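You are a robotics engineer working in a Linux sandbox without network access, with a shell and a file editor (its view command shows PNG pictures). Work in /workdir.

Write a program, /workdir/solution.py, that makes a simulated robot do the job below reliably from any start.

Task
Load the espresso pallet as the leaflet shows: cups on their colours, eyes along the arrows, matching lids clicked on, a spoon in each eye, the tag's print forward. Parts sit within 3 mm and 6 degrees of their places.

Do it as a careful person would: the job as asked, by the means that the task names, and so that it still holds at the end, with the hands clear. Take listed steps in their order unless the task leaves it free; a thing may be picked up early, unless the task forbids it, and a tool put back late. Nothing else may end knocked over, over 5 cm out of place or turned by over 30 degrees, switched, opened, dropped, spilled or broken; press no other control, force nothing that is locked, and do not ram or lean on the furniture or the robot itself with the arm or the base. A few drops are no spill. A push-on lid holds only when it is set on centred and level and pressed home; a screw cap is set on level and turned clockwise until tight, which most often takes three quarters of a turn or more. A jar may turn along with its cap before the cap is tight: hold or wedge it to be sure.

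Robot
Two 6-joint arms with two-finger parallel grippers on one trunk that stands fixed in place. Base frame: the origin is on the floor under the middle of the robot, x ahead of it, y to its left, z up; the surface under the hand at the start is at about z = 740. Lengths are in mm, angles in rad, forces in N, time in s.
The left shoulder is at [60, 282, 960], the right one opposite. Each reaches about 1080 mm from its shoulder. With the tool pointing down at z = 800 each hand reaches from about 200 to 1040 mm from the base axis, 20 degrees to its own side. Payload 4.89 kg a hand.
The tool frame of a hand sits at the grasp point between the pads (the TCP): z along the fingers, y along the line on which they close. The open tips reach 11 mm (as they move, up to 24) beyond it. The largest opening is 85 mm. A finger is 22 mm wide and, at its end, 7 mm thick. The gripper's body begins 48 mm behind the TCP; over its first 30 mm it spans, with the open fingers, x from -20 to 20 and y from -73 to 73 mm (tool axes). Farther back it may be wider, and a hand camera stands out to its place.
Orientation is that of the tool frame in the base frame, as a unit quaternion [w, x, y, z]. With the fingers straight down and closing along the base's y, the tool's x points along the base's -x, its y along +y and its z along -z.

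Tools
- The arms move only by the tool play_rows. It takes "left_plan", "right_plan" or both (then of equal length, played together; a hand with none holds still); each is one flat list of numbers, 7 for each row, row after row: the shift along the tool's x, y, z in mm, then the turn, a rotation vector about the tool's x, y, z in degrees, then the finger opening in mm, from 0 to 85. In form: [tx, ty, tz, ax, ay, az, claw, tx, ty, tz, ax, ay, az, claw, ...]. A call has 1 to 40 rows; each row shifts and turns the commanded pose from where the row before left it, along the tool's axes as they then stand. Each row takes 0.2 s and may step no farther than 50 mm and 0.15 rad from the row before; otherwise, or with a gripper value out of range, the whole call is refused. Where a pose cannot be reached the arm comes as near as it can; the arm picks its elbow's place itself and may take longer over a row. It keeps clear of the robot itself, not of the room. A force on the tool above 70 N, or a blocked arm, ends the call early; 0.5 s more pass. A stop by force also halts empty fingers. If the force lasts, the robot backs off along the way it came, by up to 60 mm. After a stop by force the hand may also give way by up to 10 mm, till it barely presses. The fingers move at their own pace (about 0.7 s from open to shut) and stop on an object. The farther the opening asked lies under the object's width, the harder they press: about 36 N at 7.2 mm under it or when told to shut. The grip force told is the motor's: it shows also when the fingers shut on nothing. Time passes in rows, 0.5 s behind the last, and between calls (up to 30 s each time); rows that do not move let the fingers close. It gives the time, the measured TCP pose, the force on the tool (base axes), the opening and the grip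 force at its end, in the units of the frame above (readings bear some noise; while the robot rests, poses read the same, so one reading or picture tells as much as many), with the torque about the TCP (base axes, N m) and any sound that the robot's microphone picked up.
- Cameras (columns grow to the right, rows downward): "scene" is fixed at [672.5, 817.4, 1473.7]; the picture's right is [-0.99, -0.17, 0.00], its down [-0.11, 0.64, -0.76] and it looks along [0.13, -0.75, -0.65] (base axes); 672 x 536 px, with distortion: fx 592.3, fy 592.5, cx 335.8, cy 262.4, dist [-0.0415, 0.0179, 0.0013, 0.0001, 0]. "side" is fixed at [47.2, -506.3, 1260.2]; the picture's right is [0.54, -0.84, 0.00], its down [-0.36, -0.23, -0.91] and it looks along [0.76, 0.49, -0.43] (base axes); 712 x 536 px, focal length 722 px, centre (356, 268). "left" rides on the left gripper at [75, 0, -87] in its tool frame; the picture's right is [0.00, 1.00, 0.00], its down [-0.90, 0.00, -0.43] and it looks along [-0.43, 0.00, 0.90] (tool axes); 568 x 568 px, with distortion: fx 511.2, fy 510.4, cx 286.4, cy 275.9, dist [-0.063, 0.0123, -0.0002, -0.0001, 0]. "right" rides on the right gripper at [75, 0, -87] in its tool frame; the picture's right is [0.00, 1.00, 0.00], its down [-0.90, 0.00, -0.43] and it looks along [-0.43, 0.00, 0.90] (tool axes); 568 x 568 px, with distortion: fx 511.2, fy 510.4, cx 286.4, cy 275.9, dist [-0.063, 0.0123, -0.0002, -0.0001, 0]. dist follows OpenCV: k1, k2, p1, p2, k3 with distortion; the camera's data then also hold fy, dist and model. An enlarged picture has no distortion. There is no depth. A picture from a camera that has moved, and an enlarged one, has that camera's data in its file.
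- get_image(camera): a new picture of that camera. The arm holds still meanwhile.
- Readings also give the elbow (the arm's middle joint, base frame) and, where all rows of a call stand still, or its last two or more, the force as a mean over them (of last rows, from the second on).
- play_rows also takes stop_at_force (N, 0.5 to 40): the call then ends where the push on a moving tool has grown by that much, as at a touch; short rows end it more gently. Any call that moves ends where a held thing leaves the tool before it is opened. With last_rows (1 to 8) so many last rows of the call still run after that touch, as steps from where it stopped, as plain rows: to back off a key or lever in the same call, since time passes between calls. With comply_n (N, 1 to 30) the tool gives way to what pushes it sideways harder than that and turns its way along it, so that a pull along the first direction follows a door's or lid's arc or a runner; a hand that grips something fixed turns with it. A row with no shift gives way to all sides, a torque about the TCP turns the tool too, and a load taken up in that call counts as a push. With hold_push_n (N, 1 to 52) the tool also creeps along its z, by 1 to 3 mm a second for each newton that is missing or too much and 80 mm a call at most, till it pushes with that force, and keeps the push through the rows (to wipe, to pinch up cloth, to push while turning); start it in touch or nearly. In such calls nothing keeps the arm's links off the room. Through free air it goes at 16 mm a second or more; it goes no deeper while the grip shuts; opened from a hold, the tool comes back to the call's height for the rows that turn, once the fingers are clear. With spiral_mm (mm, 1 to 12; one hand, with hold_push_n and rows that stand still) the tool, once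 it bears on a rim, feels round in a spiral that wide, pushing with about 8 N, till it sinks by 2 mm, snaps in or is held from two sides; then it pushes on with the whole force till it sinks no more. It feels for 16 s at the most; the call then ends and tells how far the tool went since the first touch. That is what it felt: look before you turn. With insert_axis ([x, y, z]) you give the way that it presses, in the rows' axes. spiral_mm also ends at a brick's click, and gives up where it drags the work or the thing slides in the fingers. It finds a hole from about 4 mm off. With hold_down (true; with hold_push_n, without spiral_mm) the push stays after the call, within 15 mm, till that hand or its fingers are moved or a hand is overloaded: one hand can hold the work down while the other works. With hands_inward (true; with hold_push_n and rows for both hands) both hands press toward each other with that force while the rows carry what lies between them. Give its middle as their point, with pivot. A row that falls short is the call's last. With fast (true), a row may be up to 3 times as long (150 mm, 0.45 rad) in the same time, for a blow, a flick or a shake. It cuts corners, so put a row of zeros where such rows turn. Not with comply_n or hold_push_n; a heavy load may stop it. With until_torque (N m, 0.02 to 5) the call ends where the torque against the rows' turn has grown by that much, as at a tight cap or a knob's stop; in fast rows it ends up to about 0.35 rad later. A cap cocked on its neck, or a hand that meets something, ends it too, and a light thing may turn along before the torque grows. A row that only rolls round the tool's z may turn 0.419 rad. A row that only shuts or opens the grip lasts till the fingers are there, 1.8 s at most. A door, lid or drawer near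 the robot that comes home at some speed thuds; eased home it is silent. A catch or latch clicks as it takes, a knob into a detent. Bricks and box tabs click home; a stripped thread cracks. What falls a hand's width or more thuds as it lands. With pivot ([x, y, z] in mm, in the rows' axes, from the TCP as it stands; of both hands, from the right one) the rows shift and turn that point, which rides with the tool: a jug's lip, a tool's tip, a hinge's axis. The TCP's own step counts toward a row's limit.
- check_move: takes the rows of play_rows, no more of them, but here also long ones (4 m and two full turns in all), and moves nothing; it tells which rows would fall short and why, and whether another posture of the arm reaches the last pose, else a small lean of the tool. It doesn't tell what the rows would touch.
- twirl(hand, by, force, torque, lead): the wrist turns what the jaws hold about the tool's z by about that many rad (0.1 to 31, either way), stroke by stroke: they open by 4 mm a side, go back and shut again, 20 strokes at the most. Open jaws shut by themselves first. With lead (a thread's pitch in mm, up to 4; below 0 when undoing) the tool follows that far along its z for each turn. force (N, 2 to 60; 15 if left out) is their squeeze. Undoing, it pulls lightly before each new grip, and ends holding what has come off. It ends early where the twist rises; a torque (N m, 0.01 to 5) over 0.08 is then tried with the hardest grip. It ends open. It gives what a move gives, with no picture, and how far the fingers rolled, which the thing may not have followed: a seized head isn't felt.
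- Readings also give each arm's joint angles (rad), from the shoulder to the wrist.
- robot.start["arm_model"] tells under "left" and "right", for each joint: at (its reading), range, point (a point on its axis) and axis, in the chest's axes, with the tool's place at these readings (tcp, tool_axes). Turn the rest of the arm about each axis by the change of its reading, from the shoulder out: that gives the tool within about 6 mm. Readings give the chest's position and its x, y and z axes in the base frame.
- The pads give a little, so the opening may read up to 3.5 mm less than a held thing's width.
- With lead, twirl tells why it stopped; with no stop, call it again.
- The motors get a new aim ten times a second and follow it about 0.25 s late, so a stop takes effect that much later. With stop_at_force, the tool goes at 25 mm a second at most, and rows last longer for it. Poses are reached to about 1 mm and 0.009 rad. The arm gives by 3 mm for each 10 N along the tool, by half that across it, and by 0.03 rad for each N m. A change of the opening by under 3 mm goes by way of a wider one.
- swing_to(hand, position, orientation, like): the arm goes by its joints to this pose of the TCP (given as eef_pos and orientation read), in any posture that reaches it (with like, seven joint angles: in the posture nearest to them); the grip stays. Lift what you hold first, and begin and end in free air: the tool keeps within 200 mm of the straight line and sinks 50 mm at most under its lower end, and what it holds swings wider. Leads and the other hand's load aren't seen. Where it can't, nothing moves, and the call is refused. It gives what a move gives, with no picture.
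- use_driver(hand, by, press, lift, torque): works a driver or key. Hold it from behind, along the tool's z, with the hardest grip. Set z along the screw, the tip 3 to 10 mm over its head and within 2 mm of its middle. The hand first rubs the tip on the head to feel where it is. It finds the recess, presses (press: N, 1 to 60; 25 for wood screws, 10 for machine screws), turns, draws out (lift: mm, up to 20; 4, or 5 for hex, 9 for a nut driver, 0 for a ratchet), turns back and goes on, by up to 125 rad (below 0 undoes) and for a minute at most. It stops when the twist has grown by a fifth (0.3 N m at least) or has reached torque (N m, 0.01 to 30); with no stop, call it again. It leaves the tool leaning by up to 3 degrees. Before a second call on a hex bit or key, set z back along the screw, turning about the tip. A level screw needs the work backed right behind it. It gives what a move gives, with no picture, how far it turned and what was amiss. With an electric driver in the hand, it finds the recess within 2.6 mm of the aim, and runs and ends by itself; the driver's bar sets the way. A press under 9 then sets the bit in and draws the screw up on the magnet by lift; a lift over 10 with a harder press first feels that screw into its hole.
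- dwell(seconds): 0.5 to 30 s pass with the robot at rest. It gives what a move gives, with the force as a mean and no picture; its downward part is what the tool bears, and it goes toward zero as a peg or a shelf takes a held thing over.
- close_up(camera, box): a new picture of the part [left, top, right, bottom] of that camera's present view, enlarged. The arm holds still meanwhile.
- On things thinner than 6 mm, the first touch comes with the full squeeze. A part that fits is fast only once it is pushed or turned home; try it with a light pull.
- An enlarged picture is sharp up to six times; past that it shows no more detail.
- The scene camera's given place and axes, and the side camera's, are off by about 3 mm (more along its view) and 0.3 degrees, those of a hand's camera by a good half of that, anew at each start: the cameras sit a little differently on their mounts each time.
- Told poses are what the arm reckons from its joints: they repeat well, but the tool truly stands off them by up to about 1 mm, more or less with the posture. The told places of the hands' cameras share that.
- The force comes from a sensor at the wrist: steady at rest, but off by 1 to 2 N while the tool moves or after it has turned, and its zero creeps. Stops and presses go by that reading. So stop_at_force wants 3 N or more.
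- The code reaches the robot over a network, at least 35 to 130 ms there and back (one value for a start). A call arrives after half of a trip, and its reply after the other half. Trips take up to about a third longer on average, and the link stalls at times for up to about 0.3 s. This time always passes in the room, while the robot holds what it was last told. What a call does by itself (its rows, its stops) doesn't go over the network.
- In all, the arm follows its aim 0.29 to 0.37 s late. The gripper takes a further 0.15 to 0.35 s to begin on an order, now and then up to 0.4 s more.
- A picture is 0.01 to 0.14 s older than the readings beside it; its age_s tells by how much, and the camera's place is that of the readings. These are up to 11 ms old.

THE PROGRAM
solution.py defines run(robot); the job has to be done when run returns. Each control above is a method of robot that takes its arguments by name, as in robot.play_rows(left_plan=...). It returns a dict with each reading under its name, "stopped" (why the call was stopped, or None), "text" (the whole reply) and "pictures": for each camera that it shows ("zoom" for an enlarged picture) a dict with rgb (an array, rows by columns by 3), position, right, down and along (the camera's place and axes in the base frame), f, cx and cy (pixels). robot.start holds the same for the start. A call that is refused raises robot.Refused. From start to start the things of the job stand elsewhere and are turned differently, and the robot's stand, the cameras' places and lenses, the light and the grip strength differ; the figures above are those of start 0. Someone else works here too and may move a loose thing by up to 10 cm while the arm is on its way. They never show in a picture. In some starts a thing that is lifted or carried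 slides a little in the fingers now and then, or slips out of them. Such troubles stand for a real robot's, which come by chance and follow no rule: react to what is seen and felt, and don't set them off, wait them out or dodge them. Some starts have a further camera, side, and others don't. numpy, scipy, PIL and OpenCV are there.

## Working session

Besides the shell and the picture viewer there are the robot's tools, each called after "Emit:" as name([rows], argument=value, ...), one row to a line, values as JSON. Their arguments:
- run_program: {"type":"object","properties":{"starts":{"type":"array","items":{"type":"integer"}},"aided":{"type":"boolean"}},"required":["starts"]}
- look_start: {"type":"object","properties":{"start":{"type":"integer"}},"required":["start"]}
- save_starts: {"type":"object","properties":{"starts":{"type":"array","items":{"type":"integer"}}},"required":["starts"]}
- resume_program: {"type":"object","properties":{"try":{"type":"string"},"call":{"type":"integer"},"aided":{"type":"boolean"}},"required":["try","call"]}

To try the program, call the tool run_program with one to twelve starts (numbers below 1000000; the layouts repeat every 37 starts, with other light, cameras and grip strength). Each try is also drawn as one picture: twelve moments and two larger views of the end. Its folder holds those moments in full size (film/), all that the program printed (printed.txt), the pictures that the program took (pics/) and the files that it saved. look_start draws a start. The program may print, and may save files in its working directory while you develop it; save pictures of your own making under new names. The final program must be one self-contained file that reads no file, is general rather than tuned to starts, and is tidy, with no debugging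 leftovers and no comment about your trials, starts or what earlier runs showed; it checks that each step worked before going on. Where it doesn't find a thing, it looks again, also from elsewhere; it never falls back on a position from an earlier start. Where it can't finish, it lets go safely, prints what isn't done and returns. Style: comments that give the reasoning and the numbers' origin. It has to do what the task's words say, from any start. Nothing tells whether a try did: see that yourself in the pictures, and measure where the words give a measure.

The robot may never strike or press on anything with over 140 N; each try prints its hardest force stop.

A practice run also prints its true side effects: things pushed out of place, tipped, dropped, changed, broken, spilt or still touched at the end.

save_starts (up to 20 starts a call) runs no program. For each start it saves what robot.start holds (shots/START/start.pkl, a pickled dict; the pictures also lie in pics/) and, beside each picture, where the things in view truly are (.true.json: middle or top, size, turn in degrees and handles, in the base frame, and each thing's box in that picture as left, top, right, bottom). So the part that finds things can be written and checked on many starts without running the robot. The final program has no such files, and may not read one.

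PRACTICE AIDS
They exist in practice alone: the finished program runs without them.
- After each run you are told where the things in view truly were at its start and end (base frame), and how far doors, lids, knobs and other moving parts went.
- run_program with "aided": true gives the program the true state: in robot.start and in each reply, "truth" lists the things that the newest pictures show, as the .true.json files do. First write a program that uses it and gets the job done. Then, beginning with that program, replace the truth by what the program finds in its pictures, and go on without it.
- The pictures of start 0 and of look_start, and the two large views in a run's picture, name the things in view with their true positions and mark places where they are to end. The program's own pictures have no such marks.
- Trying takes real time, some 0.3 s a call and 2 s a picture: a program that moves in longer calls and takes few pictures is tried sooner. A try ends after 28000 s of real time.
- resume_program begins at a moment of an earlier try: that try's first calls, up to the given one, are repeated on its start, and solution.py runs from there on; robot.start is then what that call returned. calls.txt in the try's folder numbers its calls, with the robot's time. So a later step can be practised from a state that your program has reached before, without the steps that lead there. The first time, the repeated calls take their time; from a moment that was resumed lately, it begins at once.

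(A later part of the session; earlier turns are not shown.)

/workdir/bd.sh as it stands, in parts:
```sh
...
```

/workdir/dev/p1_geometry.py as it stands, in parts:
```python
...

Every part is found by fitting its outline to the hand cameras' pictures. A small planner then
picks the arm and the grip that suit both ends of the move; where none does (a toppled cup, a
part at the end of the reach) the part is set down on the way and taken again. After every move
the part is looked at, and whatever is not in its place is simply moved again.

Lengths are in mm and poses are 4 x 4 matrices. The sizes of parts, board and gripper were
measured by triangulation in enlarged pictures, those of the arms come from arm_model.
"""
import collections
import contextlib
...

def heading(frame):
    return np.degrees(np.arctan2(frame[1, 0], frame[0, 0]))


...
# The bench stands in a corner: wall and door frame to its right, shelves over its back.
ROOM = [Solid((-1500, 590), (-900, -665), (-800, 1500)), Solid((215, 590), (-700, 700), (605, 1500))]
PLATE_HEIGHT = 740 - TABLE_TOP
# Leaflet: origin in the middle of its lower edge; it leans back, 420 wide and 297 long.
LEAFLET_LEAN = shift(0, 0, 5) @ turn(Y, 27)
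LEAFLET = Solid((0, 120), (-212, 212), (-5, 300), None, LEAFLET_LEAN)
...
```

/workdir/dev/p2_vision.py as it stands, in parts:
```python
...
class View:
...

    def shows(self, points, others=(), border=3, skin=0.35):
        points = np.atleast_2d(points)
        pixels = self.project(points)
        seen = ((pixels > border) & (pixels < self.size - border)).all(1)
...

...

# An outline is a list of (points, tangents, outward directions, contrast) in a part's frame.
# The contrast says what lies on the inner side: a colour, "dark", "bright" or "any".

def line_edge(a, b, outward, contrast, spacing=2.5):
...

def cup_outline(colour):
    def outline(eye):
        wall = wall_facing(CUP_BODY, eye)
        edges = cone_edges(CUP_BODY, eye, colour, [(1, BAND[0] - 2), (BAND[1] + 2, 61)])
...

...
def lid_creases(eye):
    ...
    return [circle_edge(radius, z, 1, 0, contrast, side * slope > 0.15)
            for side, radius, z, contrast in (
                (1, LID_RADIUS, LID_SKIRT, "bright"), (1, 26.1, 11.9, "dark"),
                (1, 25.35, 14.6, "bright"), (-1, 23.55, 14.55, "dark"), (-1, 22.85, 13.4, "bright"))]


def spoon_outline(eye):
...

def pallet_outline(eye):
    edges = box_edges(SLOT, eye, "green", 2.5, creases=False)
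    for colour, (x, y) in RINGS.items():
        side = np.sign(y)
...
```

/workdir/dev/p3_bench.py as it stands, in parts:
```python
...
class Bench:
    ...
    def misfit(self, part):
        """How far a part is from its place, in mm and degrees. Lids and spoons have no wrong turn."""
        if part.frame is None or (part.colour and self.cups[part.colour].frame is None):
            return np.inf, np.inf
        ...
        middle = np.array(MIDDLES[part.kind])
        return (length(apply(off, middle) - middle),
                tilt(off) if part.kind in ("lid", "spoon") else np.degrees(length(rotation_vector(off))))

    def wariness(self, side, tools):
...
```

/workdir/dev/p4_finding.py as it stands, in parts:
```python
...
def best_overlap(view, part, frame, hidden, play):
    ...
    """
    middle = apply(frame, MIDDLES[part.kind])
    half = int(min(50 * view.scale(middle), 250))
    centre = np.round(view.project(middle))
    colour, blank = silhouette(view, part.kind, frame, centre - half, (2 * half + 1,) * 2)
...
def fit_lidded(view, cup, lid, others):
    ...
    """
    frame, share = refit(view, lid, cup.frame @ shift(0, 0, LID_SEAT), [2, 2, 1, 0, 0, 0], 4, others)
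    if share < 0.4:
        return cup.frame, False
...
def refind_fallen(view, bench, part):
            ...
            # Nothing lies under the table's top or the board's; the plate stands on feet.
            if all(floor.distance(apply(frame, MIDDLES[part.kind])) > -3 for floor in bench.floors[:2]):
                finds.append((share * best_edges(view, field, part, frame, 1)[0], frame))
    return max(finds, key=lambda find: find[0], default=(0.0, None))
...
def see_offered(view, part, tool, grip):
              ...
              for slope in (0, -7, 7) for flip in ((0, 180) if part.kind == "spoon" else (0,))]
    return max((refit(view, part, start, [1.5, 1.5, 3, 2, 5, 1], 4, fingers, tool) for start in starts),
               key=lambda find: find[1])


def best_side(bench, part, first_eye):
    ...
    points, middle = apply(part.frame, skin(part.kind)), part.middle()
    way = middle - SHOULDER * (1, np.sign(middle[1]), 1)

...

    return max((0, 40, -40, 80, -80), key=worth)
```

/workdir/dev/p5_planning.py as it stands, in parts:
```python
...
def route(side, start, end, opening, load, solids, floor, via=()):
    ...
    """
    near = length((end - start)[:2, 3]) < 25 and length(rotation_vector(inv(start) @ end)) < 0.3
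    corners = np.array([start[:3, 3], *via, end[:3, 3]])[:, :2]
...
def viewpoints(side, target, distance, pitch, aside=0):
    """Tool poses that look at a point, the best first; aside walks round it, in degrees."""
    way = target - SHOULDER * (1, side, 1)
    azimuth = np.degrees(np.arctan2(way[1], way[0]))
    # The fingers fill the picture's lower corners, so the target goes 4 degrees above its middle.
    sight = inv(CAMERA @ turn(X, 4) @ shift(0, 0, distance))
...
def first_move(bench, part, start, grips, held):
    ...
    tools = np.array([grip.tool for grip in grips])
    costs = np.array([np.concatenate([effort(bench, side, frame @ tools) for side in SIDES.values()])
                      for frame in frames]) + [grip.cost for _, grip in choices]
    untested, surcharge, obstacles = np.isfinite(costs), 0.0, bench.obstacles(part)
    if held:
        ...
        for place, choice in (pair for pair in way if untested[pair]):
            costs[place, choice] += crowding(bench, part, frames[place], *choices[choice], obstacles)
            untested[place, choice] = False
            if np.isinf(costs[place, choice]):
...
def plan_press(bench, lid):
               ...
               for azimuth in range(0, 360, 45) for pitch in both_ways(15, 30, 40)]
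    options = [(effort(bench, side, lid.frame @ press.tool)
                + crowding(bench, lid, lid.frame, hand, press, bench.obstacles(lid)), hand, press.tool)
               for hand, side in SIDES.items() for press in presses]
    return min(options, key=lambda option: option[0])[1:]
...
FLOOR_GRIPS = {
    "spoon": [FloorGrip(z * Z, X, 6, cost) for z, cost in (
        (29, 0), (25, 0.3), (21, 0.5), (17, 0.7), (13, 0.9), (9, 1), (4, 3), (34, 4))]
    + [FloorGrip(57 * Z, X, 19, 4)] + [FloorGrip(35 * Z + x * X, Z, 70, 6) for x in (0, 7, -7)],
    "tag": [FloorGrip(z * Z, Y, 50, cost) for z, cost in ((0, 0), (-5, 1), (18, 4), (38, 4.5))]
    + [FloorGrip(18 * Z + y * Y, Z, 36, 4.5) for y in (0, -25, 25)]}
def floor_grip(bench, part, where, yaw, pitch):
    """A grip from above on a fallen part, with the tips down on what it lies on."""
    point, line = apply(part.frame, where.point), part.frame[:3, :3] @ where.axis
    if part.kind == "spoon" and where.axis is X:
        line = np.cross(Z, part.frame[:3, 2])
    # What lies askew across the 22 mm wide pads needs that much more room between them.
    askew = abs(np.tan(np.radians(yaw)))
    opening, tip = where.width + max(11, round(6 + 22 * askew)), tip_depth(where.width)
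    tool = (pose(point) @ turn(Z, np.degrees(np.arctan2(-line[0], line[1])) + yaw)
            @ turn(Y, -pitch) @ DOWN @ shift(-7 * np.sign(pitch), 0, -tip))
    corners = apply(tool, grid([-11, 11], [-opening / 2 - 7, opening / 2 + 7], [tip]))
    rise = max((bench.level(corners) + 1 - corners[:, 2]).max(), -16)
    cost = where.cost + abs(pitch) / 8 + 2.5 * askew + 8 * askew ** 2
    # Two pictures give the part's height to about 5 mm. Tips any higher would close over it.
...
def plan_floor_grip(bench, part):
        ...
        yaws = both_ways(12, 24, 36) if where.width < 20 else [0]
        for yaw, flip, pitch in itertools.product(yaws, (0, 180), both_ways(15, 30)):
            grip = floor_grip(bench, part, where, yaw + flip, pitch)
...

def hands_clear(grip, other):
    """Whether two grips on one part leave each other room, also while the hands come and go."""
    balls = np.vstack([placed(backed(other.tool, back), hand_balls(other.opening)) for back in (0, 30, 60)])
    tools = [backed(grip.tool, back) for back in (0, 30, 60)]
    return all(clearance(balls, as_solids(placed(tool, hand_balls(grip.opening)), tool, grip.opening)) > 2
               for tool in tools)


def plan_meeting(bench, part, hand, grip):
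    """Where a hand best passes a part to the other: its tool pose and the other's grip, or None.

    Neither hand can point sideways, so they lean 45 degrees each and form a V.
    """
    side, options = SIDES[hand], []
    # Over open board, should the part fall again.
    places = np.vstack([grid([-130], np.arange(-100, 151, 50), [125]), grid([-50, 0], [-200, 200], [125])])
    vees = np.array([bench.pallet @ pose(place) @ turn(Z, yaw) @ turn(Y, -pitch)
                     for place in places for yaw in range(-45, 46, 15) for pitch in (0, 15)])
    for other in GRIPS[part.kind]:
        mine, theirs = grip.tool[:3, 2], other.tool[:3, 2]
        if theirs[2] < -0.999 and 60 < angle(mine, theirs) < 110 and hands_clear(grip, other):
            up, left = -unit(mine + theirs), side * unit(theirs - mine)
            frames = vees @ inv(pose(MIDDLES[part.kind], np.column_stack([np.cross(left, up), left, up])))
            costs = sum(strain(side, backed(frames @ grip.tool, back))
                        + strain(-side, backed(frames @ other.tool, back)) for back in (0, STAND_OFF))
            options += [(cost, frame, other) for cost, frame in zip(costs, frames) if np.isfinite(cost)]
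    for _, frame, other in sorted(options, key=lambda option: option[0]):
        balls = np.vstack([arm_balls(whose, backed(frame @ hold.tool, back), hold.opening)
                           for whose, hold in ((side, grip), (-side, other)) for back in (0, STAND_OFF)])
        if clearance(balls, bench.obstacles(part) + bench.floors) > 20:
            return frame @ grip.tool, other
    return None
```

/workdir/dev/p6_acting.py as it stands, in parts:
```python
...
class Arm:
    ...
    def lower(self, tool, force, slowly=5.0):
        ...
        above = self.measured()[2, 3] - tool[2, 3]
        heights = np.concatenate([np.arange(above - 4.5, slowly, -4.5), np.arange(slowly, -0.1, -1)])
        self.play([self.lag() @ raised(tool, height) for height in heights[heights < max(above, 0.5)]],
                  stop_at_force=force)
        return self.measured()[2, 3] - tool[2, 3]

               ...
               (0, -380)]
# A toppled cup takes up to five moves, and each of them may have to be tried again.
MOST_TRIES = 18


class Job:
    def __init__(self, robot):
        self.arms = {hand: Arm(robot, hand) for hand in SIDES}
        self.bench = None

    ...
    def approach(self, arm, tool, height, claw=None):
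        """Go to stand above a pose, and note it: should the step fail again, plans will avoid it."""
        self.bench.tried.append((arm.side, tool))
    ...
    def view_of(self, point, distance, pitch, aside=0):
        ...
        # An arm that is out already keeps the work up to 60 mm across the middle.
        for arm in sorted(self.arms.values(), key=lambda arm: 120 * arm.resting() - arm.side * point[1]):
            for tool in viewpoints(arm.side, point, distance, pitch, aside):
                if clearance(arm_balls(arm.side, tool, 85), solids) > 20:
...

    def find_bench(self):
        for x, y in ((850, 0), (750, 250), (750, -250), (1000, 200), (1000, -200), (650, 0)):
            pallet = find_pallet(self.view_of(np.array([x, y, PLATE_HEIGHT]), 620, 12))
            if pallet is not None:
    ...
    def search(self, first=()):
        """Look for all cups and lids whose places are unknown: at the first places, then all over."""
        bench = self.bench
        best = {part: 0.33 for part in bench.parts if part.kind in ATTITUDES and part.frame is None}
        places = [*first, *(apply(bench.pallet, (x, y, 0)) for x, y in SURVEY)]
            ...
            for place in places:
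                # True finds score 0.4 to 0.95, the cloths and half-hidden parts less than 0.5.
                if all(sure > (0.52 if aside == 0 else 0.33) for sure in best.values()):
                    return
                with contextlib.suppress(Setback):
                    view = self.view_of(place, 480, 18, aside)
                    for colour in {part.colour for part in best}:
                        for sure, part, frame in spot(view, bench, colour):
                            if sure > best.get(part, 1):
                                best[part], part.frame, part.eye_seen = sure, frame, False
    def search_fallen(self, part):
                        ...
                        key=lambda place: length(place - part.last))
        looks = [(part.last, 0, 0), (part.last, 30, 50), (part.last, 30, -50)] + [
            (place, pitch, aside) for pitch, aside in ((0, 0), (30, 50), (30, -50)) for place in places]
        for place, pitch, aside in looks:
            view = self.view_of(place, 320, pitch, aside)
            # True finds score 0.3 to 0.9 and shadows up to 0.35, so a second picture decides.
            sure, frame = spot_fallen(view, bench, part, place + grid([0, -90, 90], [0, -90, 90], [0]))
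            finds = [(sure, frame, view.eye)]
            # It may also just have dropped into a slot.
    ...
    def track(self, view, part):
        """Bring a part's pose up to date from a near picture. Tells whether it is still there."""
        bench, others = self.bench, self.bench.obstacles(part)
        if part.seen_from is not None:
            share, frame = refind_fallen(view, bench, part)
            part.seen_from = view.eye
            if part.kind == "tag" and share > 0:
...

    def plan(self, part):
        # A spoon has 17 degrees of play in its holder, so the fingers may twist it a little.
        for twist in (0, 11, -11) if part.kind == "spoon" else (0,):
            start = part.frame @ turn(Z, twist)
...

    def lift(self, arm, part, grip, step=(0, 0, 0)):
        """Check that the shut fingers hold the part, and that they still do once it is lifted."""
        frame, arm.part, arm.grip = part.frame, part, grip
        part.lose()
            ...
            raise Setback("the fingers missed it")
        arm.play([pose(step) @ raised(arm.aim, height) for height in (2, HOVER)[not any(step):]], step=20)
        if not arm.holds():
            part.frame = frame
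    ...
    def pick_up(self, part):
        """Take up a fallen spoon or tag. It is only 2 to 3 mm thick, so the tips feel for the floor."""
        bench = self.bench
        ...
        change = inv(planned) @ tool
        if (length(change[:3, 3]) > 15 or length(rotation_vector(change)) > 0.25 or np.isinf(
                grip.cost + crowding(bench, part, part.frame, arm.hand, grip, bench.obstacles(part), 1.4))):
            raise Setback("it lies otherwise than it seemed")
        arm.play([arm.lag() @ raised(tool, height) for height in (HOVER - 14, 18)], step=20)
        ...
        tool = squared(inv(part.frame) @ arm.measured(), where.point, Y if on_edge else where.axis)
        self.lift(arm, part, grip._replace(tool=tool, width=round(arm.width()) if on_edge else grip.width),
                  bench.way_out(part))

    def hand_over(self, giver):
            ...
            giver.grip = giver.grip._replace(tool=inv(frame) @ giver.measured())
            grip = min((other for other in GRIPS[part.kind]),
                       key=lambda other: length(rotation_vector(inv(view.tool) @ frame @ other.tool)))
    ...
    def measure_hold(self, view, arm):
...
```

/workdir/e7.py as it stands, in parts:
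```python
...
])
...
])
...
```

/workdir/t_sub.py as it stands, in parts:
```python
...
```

```bash
cd /workdir && cat o1.txt && cat > e8.py <<'EOF'
from t_sub import sub
sub('dev/p1_geometry.py',[
(('Every part is found by fitting','Lengths are in mm and poses'),
'''Every part is found by fitting its outline to the hand cameras' pictures. A small planner then
picks the arm and the grip that suit both ends of the move; where none does (a toppled cup, a
part at the end of the reach) the part is set down on the way and taken again. After every move
the part is looked at, and whatever is not in its place is simply moved again.

A part that slips out is searched for. A cup or lid that has landed on its head is turned over
in two steps; a fallen spoon or tag is stood up again by passing it from hand to hand.

'''),
('''ROOM = [Solid((-1500, 590), (-900, -665), (-800, 1500)), Solid((215, 590), (-700, 700), (605, 1500))]
PLATE_HEIGHT''','''ROOM = [Solid((-1500, 590), (-900, -665), (-800, 1500)),
        Solid((215, 590), (-700, 700), (605, 1500))]
# The task gives the table's top as z = 740.
PLATE_HEIGHT'''),
])
sub('dev/p2_vision.py',[
('''            for side, radius, z, contrast in (
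                (1, LID_RADIUS, LID_SKIRT, "bright"), (1, 26.1, 11.9, "dark"),
                (1, 25.35, 14.6, "bright"), (-1, 23.55, 14.55, "dark"), (-1, 22.85, 13.4, "bright"))]
''','''            for side, radius, z, contrast in (
                (1, LID_RADIUS, LID_SKIRT, "bright"), (1, 26.1, 11.9, "dark"),
                (1, 25.35, 14.6, "bright"), (-1, 23.55, 14.55, "dark"),
                (-1, 22.85, 13.4, "bright"))]
'''),
('''def cup_outline(colour):
''','''def cup_outline(colour):
    """A cup's contour, the two edges of its grey band and the inside of its rim."""
'''),
('''def pallet_outline(eye):
''','''def pallet_outline(eye):
    """The green slot and rings, and the coloured arrows."""
'''),
('''    def shows(self, points, others=(), border=3, skin=0.35):
''','''    def shows(self, points, others=(), border=3, skin=0.35):
        """Which points lie in the picture and are hidden neither by fingers nor by the others."""
'''),
('''# An outline is a list of (points, tangents, outward directions, contrast) in a part's frame.
# The contrast says what lies on the inner side: a colour, "dark", "bright" or "any".
''','''# An outline takes the camera's place in a part's frame and gives a list of edges in that frame,
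# each as (points, tangents, outward directions, contrast). The contrast says what lies on the
# inner side: a colour, "dark", "bright" or "any".
'''),
])
sub('dev/p3_bench.py',[
('''        """How far a part is from its place, in mm and degrees. Lids and spoons have no wrong turn."""
''','''        """How far a part is from its place, in mm and degrees."""
'''),
('''        return (length(apply(off, middle) - middle),
                tilt(off) if part.kind in ("lid", "spoon") else np.degrees(length(rotation_vector(off))))
''','''        # A lid is round and a spoon is turned by its slot, so of them only the lean counts.
        turned = tilt(off) if part.kind in ("lid", "spoon") else np.degrees(rotation_angle(off))
        return length(apply(off, middle) - middle), turned
'''),
])
sub('dev/p1_geometry.py',[('''def heading(frame):''','''def rotation_angle(frame):
    return length(rotation_vector(frame))


def heading(frame):''')])
sub('dev/p4_finding.py',[
('''    frame, share = refit(view, lid, cup.frame @ shift(0, 0, LID_SEAT), [2, 2, 1, 0, 0, 0], 4, others)
''','''    seat = cup.frame @ shift(0, 0, LID_SEAT)
    frame, share = refit(view, lid, seat, [2, 2, 1, 0, 0, 0], 4, others)
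'''),
('''            if all(floor.distance(apply(frame, MIDDLES[part.kind])) > -3 for floor in bench.floors[:2]):
''','''            middle = apply(frame, MIDDLES[part.kind])
            if all(floor.distance(middle) > -3 for floor in bench.floors[:2]):
'''),
('''    return max((refit(view, part, start, [1.5, 1.5, 3, 2, 5, 1], 4, fingers, tool) for start in starts),
               key=lambda find: find[1])
''','''    finds = [refit(view, part, start, [1.5, 1.5, 3, 2, 5, 1], 4, fingers, tool) for start in starts]
    return max(finds, key=lambda find: find[1])
'''),
(('''    way = middle - SHOULDER * (1, np.sign(middle[1]), 1)''','''    return max((0, 40, -40, 80, -80), key=worth)'''),
'''    azimuth = bearing(middle - SHOULDER * (1, np.sign(middle[1]), 1))

    def worth(aside):
        eye = middle + apply(turn(Z, azimuth + aside), (-110, 0, 190))
        hidden = np.any([solid.hides(points, eye) for solid in bench.obstacles(part)], 0)
        # Two lines of sight that are 25 degrees apart give the distance well enough.
        apart = min(angle(eye - middle, first_eye - middle) / 25, 1)
        return apart - 2 * hidden.mean() - abs(aside) / 500

'''),
])
sub('dev/p1_geometry.py',[('''def heading(frame):
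    return np.degrees(np.arctan2(frame[1, 0], frame[0, 0]))
''','''def bearing(vector):
    return np.degrees(np.arctan2(vector[1], vector[0]))


def heading(frame):
    return bearing(frame[:3, 0])
''')])
sub('dev/p5_planning.py',[
('''    way = target - SHOULDER * (1, side, 1)
    azimuth = np.degrees(np.arctan2(way[1], way[0]))
''','''    azimuth = bearing(target - SHOULDER * (1, side, 1))
'''),
('''    costs = np.array([np.concatenate([effort(bench, side, frame @ tools) for side in SIDES.values()])
                      for frame in frames]) + [grip.cost for _, grip in choices]
''','''    costs = np.array([np.hstack([effort(bench, side, frame @ tools) for side in SIDES.values()])
                      for frame in frames]) + [grip.cost for _, grip in choices]
'''),
('''            costs[place, choice] += crowding(bench, part, frames[place], *choices[choice], obstacles)
''','''            hand, grip = choices[choice]
            costs[place, choice] += crowding(bench, part, frames[place], hand, grip, obstacles)
'''),
('''    options = [(effort(bench, side, lid.frame @ press.tool)
                + crowding(bench, lid, lid.frame, hand, press, bench.obstacles(lid)), hand, press.tool)
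''','''    obstacles = bench.obstacles(lid)
    options = [(effort(bench, side, lid.frame @ press.tool)
                + crowding(bench, lid, lid.frame, hand, press, obstacles), hand, press.tool)
'''),
('''turn(Z, np.degrees(np.arctan2(-line[0], line[1])) + yaw)
            @ turn(Y, -pitch) @ DOWN @ shift(-7 * np.sign(pitch), 0, -tip))''','''turn(Z, bearing(line) - 90 + yaw) @ turn(Y, -pitch) @ DOWN
            @ shift(-7 * np.sign(pitch), 0, -tip))'''),
(('''def hands_clear(grip, other):''',None),
'''def hands_clear(grip, other):
    """Whether two grips on one part leave each other room, also while the hands come and go."""
    backs = 0, 30, 60
    balls = np.vstack([placed(backed(other.tool, back), hand_balls(other.opening))
                       for back in backs])
    hands = [as_solids(placed(tool, hand_balls(grip.opening)), tool, grip.opening)
             for tool in (backed(grip.tool, back) for back in backs)]
    return all(clearance(balls, solids) > 2 for solids in hands)


def plan_meeting(bench, part, hand, grip):
    """Where a hand best passes a part to the other: its tool pose and the other's grip, or None.

    Neither hand can point sideways, so they lean 45 degrees each and form a V.
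    """
    side, options = SIDES[hand], []
    # Over open board, should the part fall again.
    places = np.vstack([grid([-130], np.arange(-100, 151, 50), [125]),
                        grid([-50, 0], [-200, 200], [125])])
    vees = np.array([bench.pallet @ pose(place) @ turn(Z, yaw) @ turn(Y, -pitch)
                     for place in places for yaw in range(-45, 46, 15) for pitch in (0, 15)])
    for other in GRIPS[part.kind]:
        mine, theirs = grip.tool[:3, 2], other.tool[:3, 2]
        if theirs[2] < -0.999 and 60 < angle(mine, theirs) < 110 and hands_clear(grip, other):
            up, left = -unit(mine + theirs), side * unit(theirs - mine)
            axes = np.column_stack([np.cross(left, up), left, up])
            frames = vees @ inv(pose(MIDDLES[part.kind], axes))
            costs = sum(strain(whose, backed(frames @ hold.tool, back)) for back in (0, STAND_OFF)
                        for whose, hold in ((side, grip), (-side, other)))
            options += [(costs[k], frames[k], other) for k in np.flatnonzero(np.isfinite(costs))]
    for _, frame, other in sorted(options, key=lambda option: option[0]):
        balls = np.vstack([arm_balls(whose, backed(frame @ hold.tool, back), hold.opening)
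                           for back in (0, STAND_OFF)
                           for whose, hold in ((side, grip), (-side, other))])
        if clearance(balls, bench.obstacles(part) + bench.floors) > 20:
            return frame @ grip.tool, other
    return None
'''),
])
sub('dev/p6_acting.py',[
('''        heights = np.concatenate([np.arange(above - 4.5, slowly, -4.5), np.arange(slowly, -0.1, -1)])
        self.play([self.lag() @ raised(tool, height) for height in heights[heights < max(above, 0.5)]],
                  stop_at_force=force)
''','''        # A stop takes effect 0.25 s late: 1 mm a row keeps the overshoot to about that much.
        heights = [*np.arange(above - 4.5, slowly, -4.5), *np.arange(slowly, -0.1, -1)]
        way = [self.lag() @ raised(tool, height) for height in heights if height < max(above, 0.5)]
        self.play(way, stop_at_force=force)
'''),
('''"""Go to stand above a pose, and note it: should the step fail again, plans will avoid it."""''',
 '''"""Go to stand above a pose and note it: should the step fail twice, plans avoid it."""'''),
('''        for arm in sorted(self.arms.values(), key=lambda arm: 120 * arm.resting() - arm.side * point[1]):
''','''        arms = sorted(self.arms.values(), key=lambda arm: 120 * arm.resting() - arm.side * point[1])
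        for arm in arms:
'''),
('''"""Look for all cups and lids whose places are unknown: at the first places, then all over."""''',
 '''"""Look for the cups and lids whose places are unknown: first there, then all over."""'''),
('''                # True finds score 0.4 to 0.95, the cloths and half-hidden parts less than 0.5.
''','''                # A part in plain view scores over a half. Less may be a half-hidden part or a
                # coloured cloth, and is only trusted once the whole bench has been seen.
'''),
('''        looks = [(part.last, 0, 0), (part.last, 30, 50), (part.last, 30, -50)] + [
            (place, pitch, aside) for pitch, aside in ((0, 0), (30, 50), (30, -50)) for place in places]
        for place, pitch, aside in looks:
            view = self.view_of(place, 320, pitch, aside)
            # True finds score 0.3 to 0.9 and shadows up to 0.35, so a second picture decides.
            sure, frame = spot_fallen(view, bench, part, place + grid([0, -90, 90], [0, -90, 90], [0]))
''','''        sides = (0, 0), (30, 50), (30, -50)
        looks = ([(part.last, *side) for side in sides]
                 + [(place, *side) for side in sides for place in places])
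        for place, pitch, aside in looks:
            view = self.view_of(place, 320, pitch, aside)
            # A shadow's edge may score as much as a dim part, so a second picture decides.
            points = place + grid([0, -90, 90], [0, -90, 90], [0])
            sure, frame = spot_fallen(view, bench, part, points)
'''),
('''        arm.play([pose(step) @ raised(arm.aim, height) for height in (2, HOVER)[not any(step):]], step=20)
''','''        heights = (2, HOVER) if any(aside) else (HOVER,)
        arm.play([pose(aside) @ raised(arm.aim, height) for height in heights], step=20)
'''),
('''    def lift(self, arm, part, grip, step=(0, 0, 0)):
        """Check that the shut fingers hold the part, and that they still do once it is lifted."""
''','''    def lift(self, arm, part, grip, aside=(0, 0, 0)):
        """Check that the shut fingers hold the part, draw it aside, lift it and check again."""
'''),
('''"""Take up a fallen spoon or tag. It is only 2 to 3 mm thick, so the tips feel for the floor."""''',
 '''"""Take up a fallen spoon or tag. It is 2 to 3 mm thick, so the tips feel for the floor."""'''),
('''        if (length(change[:3, 3]) > 15 or length(rotation_vector(change)) > 0.25 or np.isinf(
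                grip.cost + crowding(bench, part, part.frame, arm.hand, grip, bench.obstacles(part), 1.4))):
''','''        room = crowding(bench, part, part.frame, arm.hand, grip, bench.obstacles(part), 1.4)
        if length(change[:3, 3]) > 15 or rotation_angle(change) > 0.25 or np.isinf(grip.cost + room):
'''),
('''        self.lift(arm, part, grip._replace(tool=tool, width=round(arm.width()) if on_edge else grip.width),
                  bench.way_out(part))
''','''        width = round(arm.width()) if on_edge else grip.width
        self.lift(arm, part, grip._replace(tool=tool, width=width), bench.way_out(part))
'''),
('''            grip = min((other for other in GRIPS[part.kind]),
                       key=lambda other: length(rotation_vector(inv(view.tool) @ frame @ other.tool)))
''','''            grip = min(GRIPS[part.kind],
                       key=lambda other: rotation_angle(inv(view.tool) @ frame @ other.tool))
'''),
('''            slid = refit(view, part, held, np.multiply(doubt, [3, 1, 4, 1, 3, 1]), 10, axes=view.tool)
''','''            doubt = np.multiply(doubt, [3, 1, 4, 1, 3, 1])
            slid = refit(view, part, held, doubt, 10, axes=view.tool)
'''),
('''"""A move's end as this view has it. It shows the part too, so the camera's errors cancel."""''',
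 '''"""A move's end as this view has it. It shows the part too, so its errors cancel."""'''),
('''"""Lower a cup or lid till it all but stands; pressed down, it would twist as it is let go."""''',
 '''"""Lower a part till it all but stands; pressed down, it would twist as it is let go."""'''),
('''            arm.play([arm.lag() @ raised(end @ arm.grip.tool, rise + more) for more in (6, 0)], step=15)
''','''            above = arm.lag() @ raised(end @ arm.grip.tool, rise)
            arm.play([raised(above, 6), above], step=15)
'''),
('''            view = self.view_of(apply(bench.pallet, (-10, y, 45)), 260, 25, aside)
            unseen = [part for part in unseen if refit(view, part, part.frame, [2, 2, 1, 1, 1, 1], 3,
                                                       bench.obstacles(part))[1] < 0.45]
''','''            with contextlib.suppress(Setback):
                view = self.view_of(apply(bench.pallet, (-10, y, 45)), 260, 25, aside)
                unseen = [part for part in unseen if refit(
                    view, part, part.frame, [2, 2, 1, 1, 1, 1], 3, bench.obstacles(part))[1] < 0.45]
'''),
('''class Job:
    def __init__''','''class Job:
    """Both arms and what is known of the bench. One arm works at a time; the other rests."""

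    def __init__'''),
('''    def find_bench(self):
''','''    def find_bench(self):
        """Find the pallet from afar, then the leaflet's stand, then the pallet from nearer."""
'''),
('''    def plan(self, part):
''','''    def plan(self, part):
        """A part's next move, and the twist that the closing fingers will give it."""
'''),
('''        """Bring a part's pose up to date from a near picture. Tells whether it is still there."""
''','''        """Bring a part's pose up to date from a near picture. Tells whether it is still there.

        A part at its place is measured against its seat in the same picture.
        """
'''),
('''# A toppled cup takes up to five moves, and each of them may have to be tried again.
''','''# A toppled cup takes up to five moves, and each of them may have to be made three times.
'''),
])
import re,glob
for f in glob.glob('dev/p[2-9]_*.py'):
    s=open(f).read()
    # length(rotation_vector(X)) -> rotation_angle(X)
    while (i:=s.find('length(rotation_vector('))>=0:
        j=i+len('length(rotation_vector('); d=1; k=j
        while d: d+={'(':1,')':-1}.get(s[k],0); k+=1
        assert s[k]==')'
        s=s[:i]+'rotation_angle('+s[j:k]+s[k+1:]
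    open(f,'w').write(s)
EOF
python e8.py; awk 'length > 100 {print FILENAME":"FNR": "$0}' dev/p[0-9]_*.py; grep -n "rotation_angle" dev/p*.py | cut -c1-170; ./build.sh
```

```text
none [865.  65.] 3 [ -92. -142.  -18.] dir 40.0 3.5
none [815. 115.] 3 [ -83. -137.  -18.] dir -83.0 2.7
148 150 Counter({(6, 29, 0): 67, (70, 35, 0): 15, (19, 57, 0): 10, (6, 29, 12): 9, (6, 25, 0): 7, (6, 9, 12): 5, (6, 9, 0): 5, (19, 57, 12): 5, (6, 21, 0): 4, (6, 25, 12): 4, (6, 17, 0): 4, (19, 57, 24): 2, None: 2, (6, 4, 12): 2, (6, 13, 0): 2, (6, 9, 24): 1, (6, 17, 12): 1, (6, 13, 24): 1, (6, 34, 12): 1, (6, 4, 0): 1, (6, 13, 12): 1, (6, 4, 36): 1}) [0.38 2.44 3.81]
dev/p6_acting.py:374:         if length(change[:3, 3]) > 15 or rotation_angle(change) > 0.25 or np.isinf(grip.cost + room):
dev/p1_geometry.py:73:def rotation_angle(frame):
dev/p3_bench.py:105:        turned = tilt(off) if part.kind in ("lid", "spoon") else np.degrees(rotation_angle(off))
dev/p5_planning.py:147:    near = length((end - start)[:2, 3]) < 25 and rotation_angle(inv(start) @ end) < 0.3
dev/p6_acting.py:50:            count = int(max(length(change[:3, 3]) / step, rotation_angle(change) / 0.145))
dev/p6_acting.py:334:        if (length(change[:3, 3]) > 12 or rotation_angle(change) > 0.2
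dev/p6_acting.py:374:        if length(change[:3, 3]) > 15 or rotation_angle(change) > 0.25 or np.isinf(grip.cost + room):
dev/p6_acting.py:407:                       key=lambda other: rotation_angle(inv(view.tool) @ frame @ other.tool))
dev/p6_acting.py:476:        if (rotation_angle(inv(arm.aim) @ tool) > 0.2 or elbow < 0.2 or abs(roll) > 3.03
2566 solution.py
```

```bash
cd /workdir && cat > e8.py <<'EOF'
from t_sub import sub
sub('dev/p5_planning.py',[
(('''    "spoon": [FloorGrip(z * Z, X, 6, cost)''','''    "tag": [FloorGrip'''),
'''    "spoon": [FloorGrip(z * Z, X, 6, cost)
              for z, cost in ((29, 0), (25, 0.3), (21, 0.5), (17, 0.7), (13, 0.9), (9, 1))]
    + [FloorGrip(57 * Z, X, 19, 4), FloorGrip(35 * Z, Z, 70, 6)],
'''),
('''    """A grip from above on a fallen part, with the tips down on what it lies on."""
''','''    """A grip from above on a fallen part, with the tips down on what it lies on.

    A hand that leans at all takes the part 7 mm off the pads' middle, by their lower corner.
    """
'''),
('''where.cost + abs(pitch) / 8 + 2.5''','''where.cost + np.sqrt(abs(pitch)) / 1.7 + 2.5'''),
('''(0, 180), both_ways(15, 30)):''','''(0, 180), both_ways(2, 15, 30)):'''),
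])
sub('dev/p6_acting.py',[
('''        room = crowding(bench, part, part.frame, arm.hand, grip, bench.obstacles(part), 1.4)
        if length(change[:3, 3]) > 15 or rotation_angle(change) > 0.25 or np.isinf(grip.cost + room):
''','''        cost = grip.cost + crowding(bench, part, part.frame, arm.hand, grip, obstacles, 1.4)
        if length(change[:3, 3]) > 15 or rotation_angle(change) > 0.25 or np.isinf(cost):
'''),
('''        bench = self.bench
        choice = plan_floor_grip''','''        bench, obstacles = self.bench, self.bench.obstacles(part)
        choice = plan_floor_grip'''),
])
EOF
python e8.py; export OMP_NUM_THREADS=1 OPENBLAS_NUM_THREADS=1; sed -i 's/abs((r\[2\]+90)%180-90)))/abs((r[2]+90)%180-90),abs(r[3])))/' t_fmc.py; (python t_fmc.py 1 120 spoon > o1.txt &) ; python t_fmc.py 3 120 spoon > o2.txt; sleep 10; cat o1.txt o2.txt; ./bd.sh 11 3 "spoon tag"
```

```text
none [815. -85.] 3 [ -80. -215.  -18.] dir 85.0 2.9
none [815.  15.] 0 [-115.   57.  -18.] dir -98.0 0.4
118 120 Counter({(6, 29, 0, 0): 56, (6, 29, 12, 0): 6, (19, 57, 0, 0): 5, (6, 9, 0, 0): 5, (6, 29, 12, 2): 5, (6, 21, 0, 0): 3, (70, 35, 0, 2): 3, (6, 17, 0, 0): 3, (6, 29, 0, 15): 3, (6, 9, 12, 0): 3, (6, 9, 36, 2): 2, (19, 57, 0, 2): 2, (6, 25, 0, 2): 2, None: 2, (6, 29, 0, 2): 2, (6, 13, 0, 0): 2, (6, 25, 0, 0): 2, (70, 35, 0, 0): 2, (6, 17, 12, 15): 1, (6, 25, 12, 0): 1, (6, 29, 12, 15): 1, (70, 35, 0, 30): 1, (6, 29, 24, 0): 1, (19, 57, 12, 2): 1, (6, 9, 24, 0): 1, (19, 57, 12, 0): 1, (6, 17, 24, 0): 1, (6, 9, 12, 2): 1, (19, 57, 24, 2): 1, (6, 29, 12, 30): 1}) [0.41 1.9  4.  ]
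2569 solution.py
```

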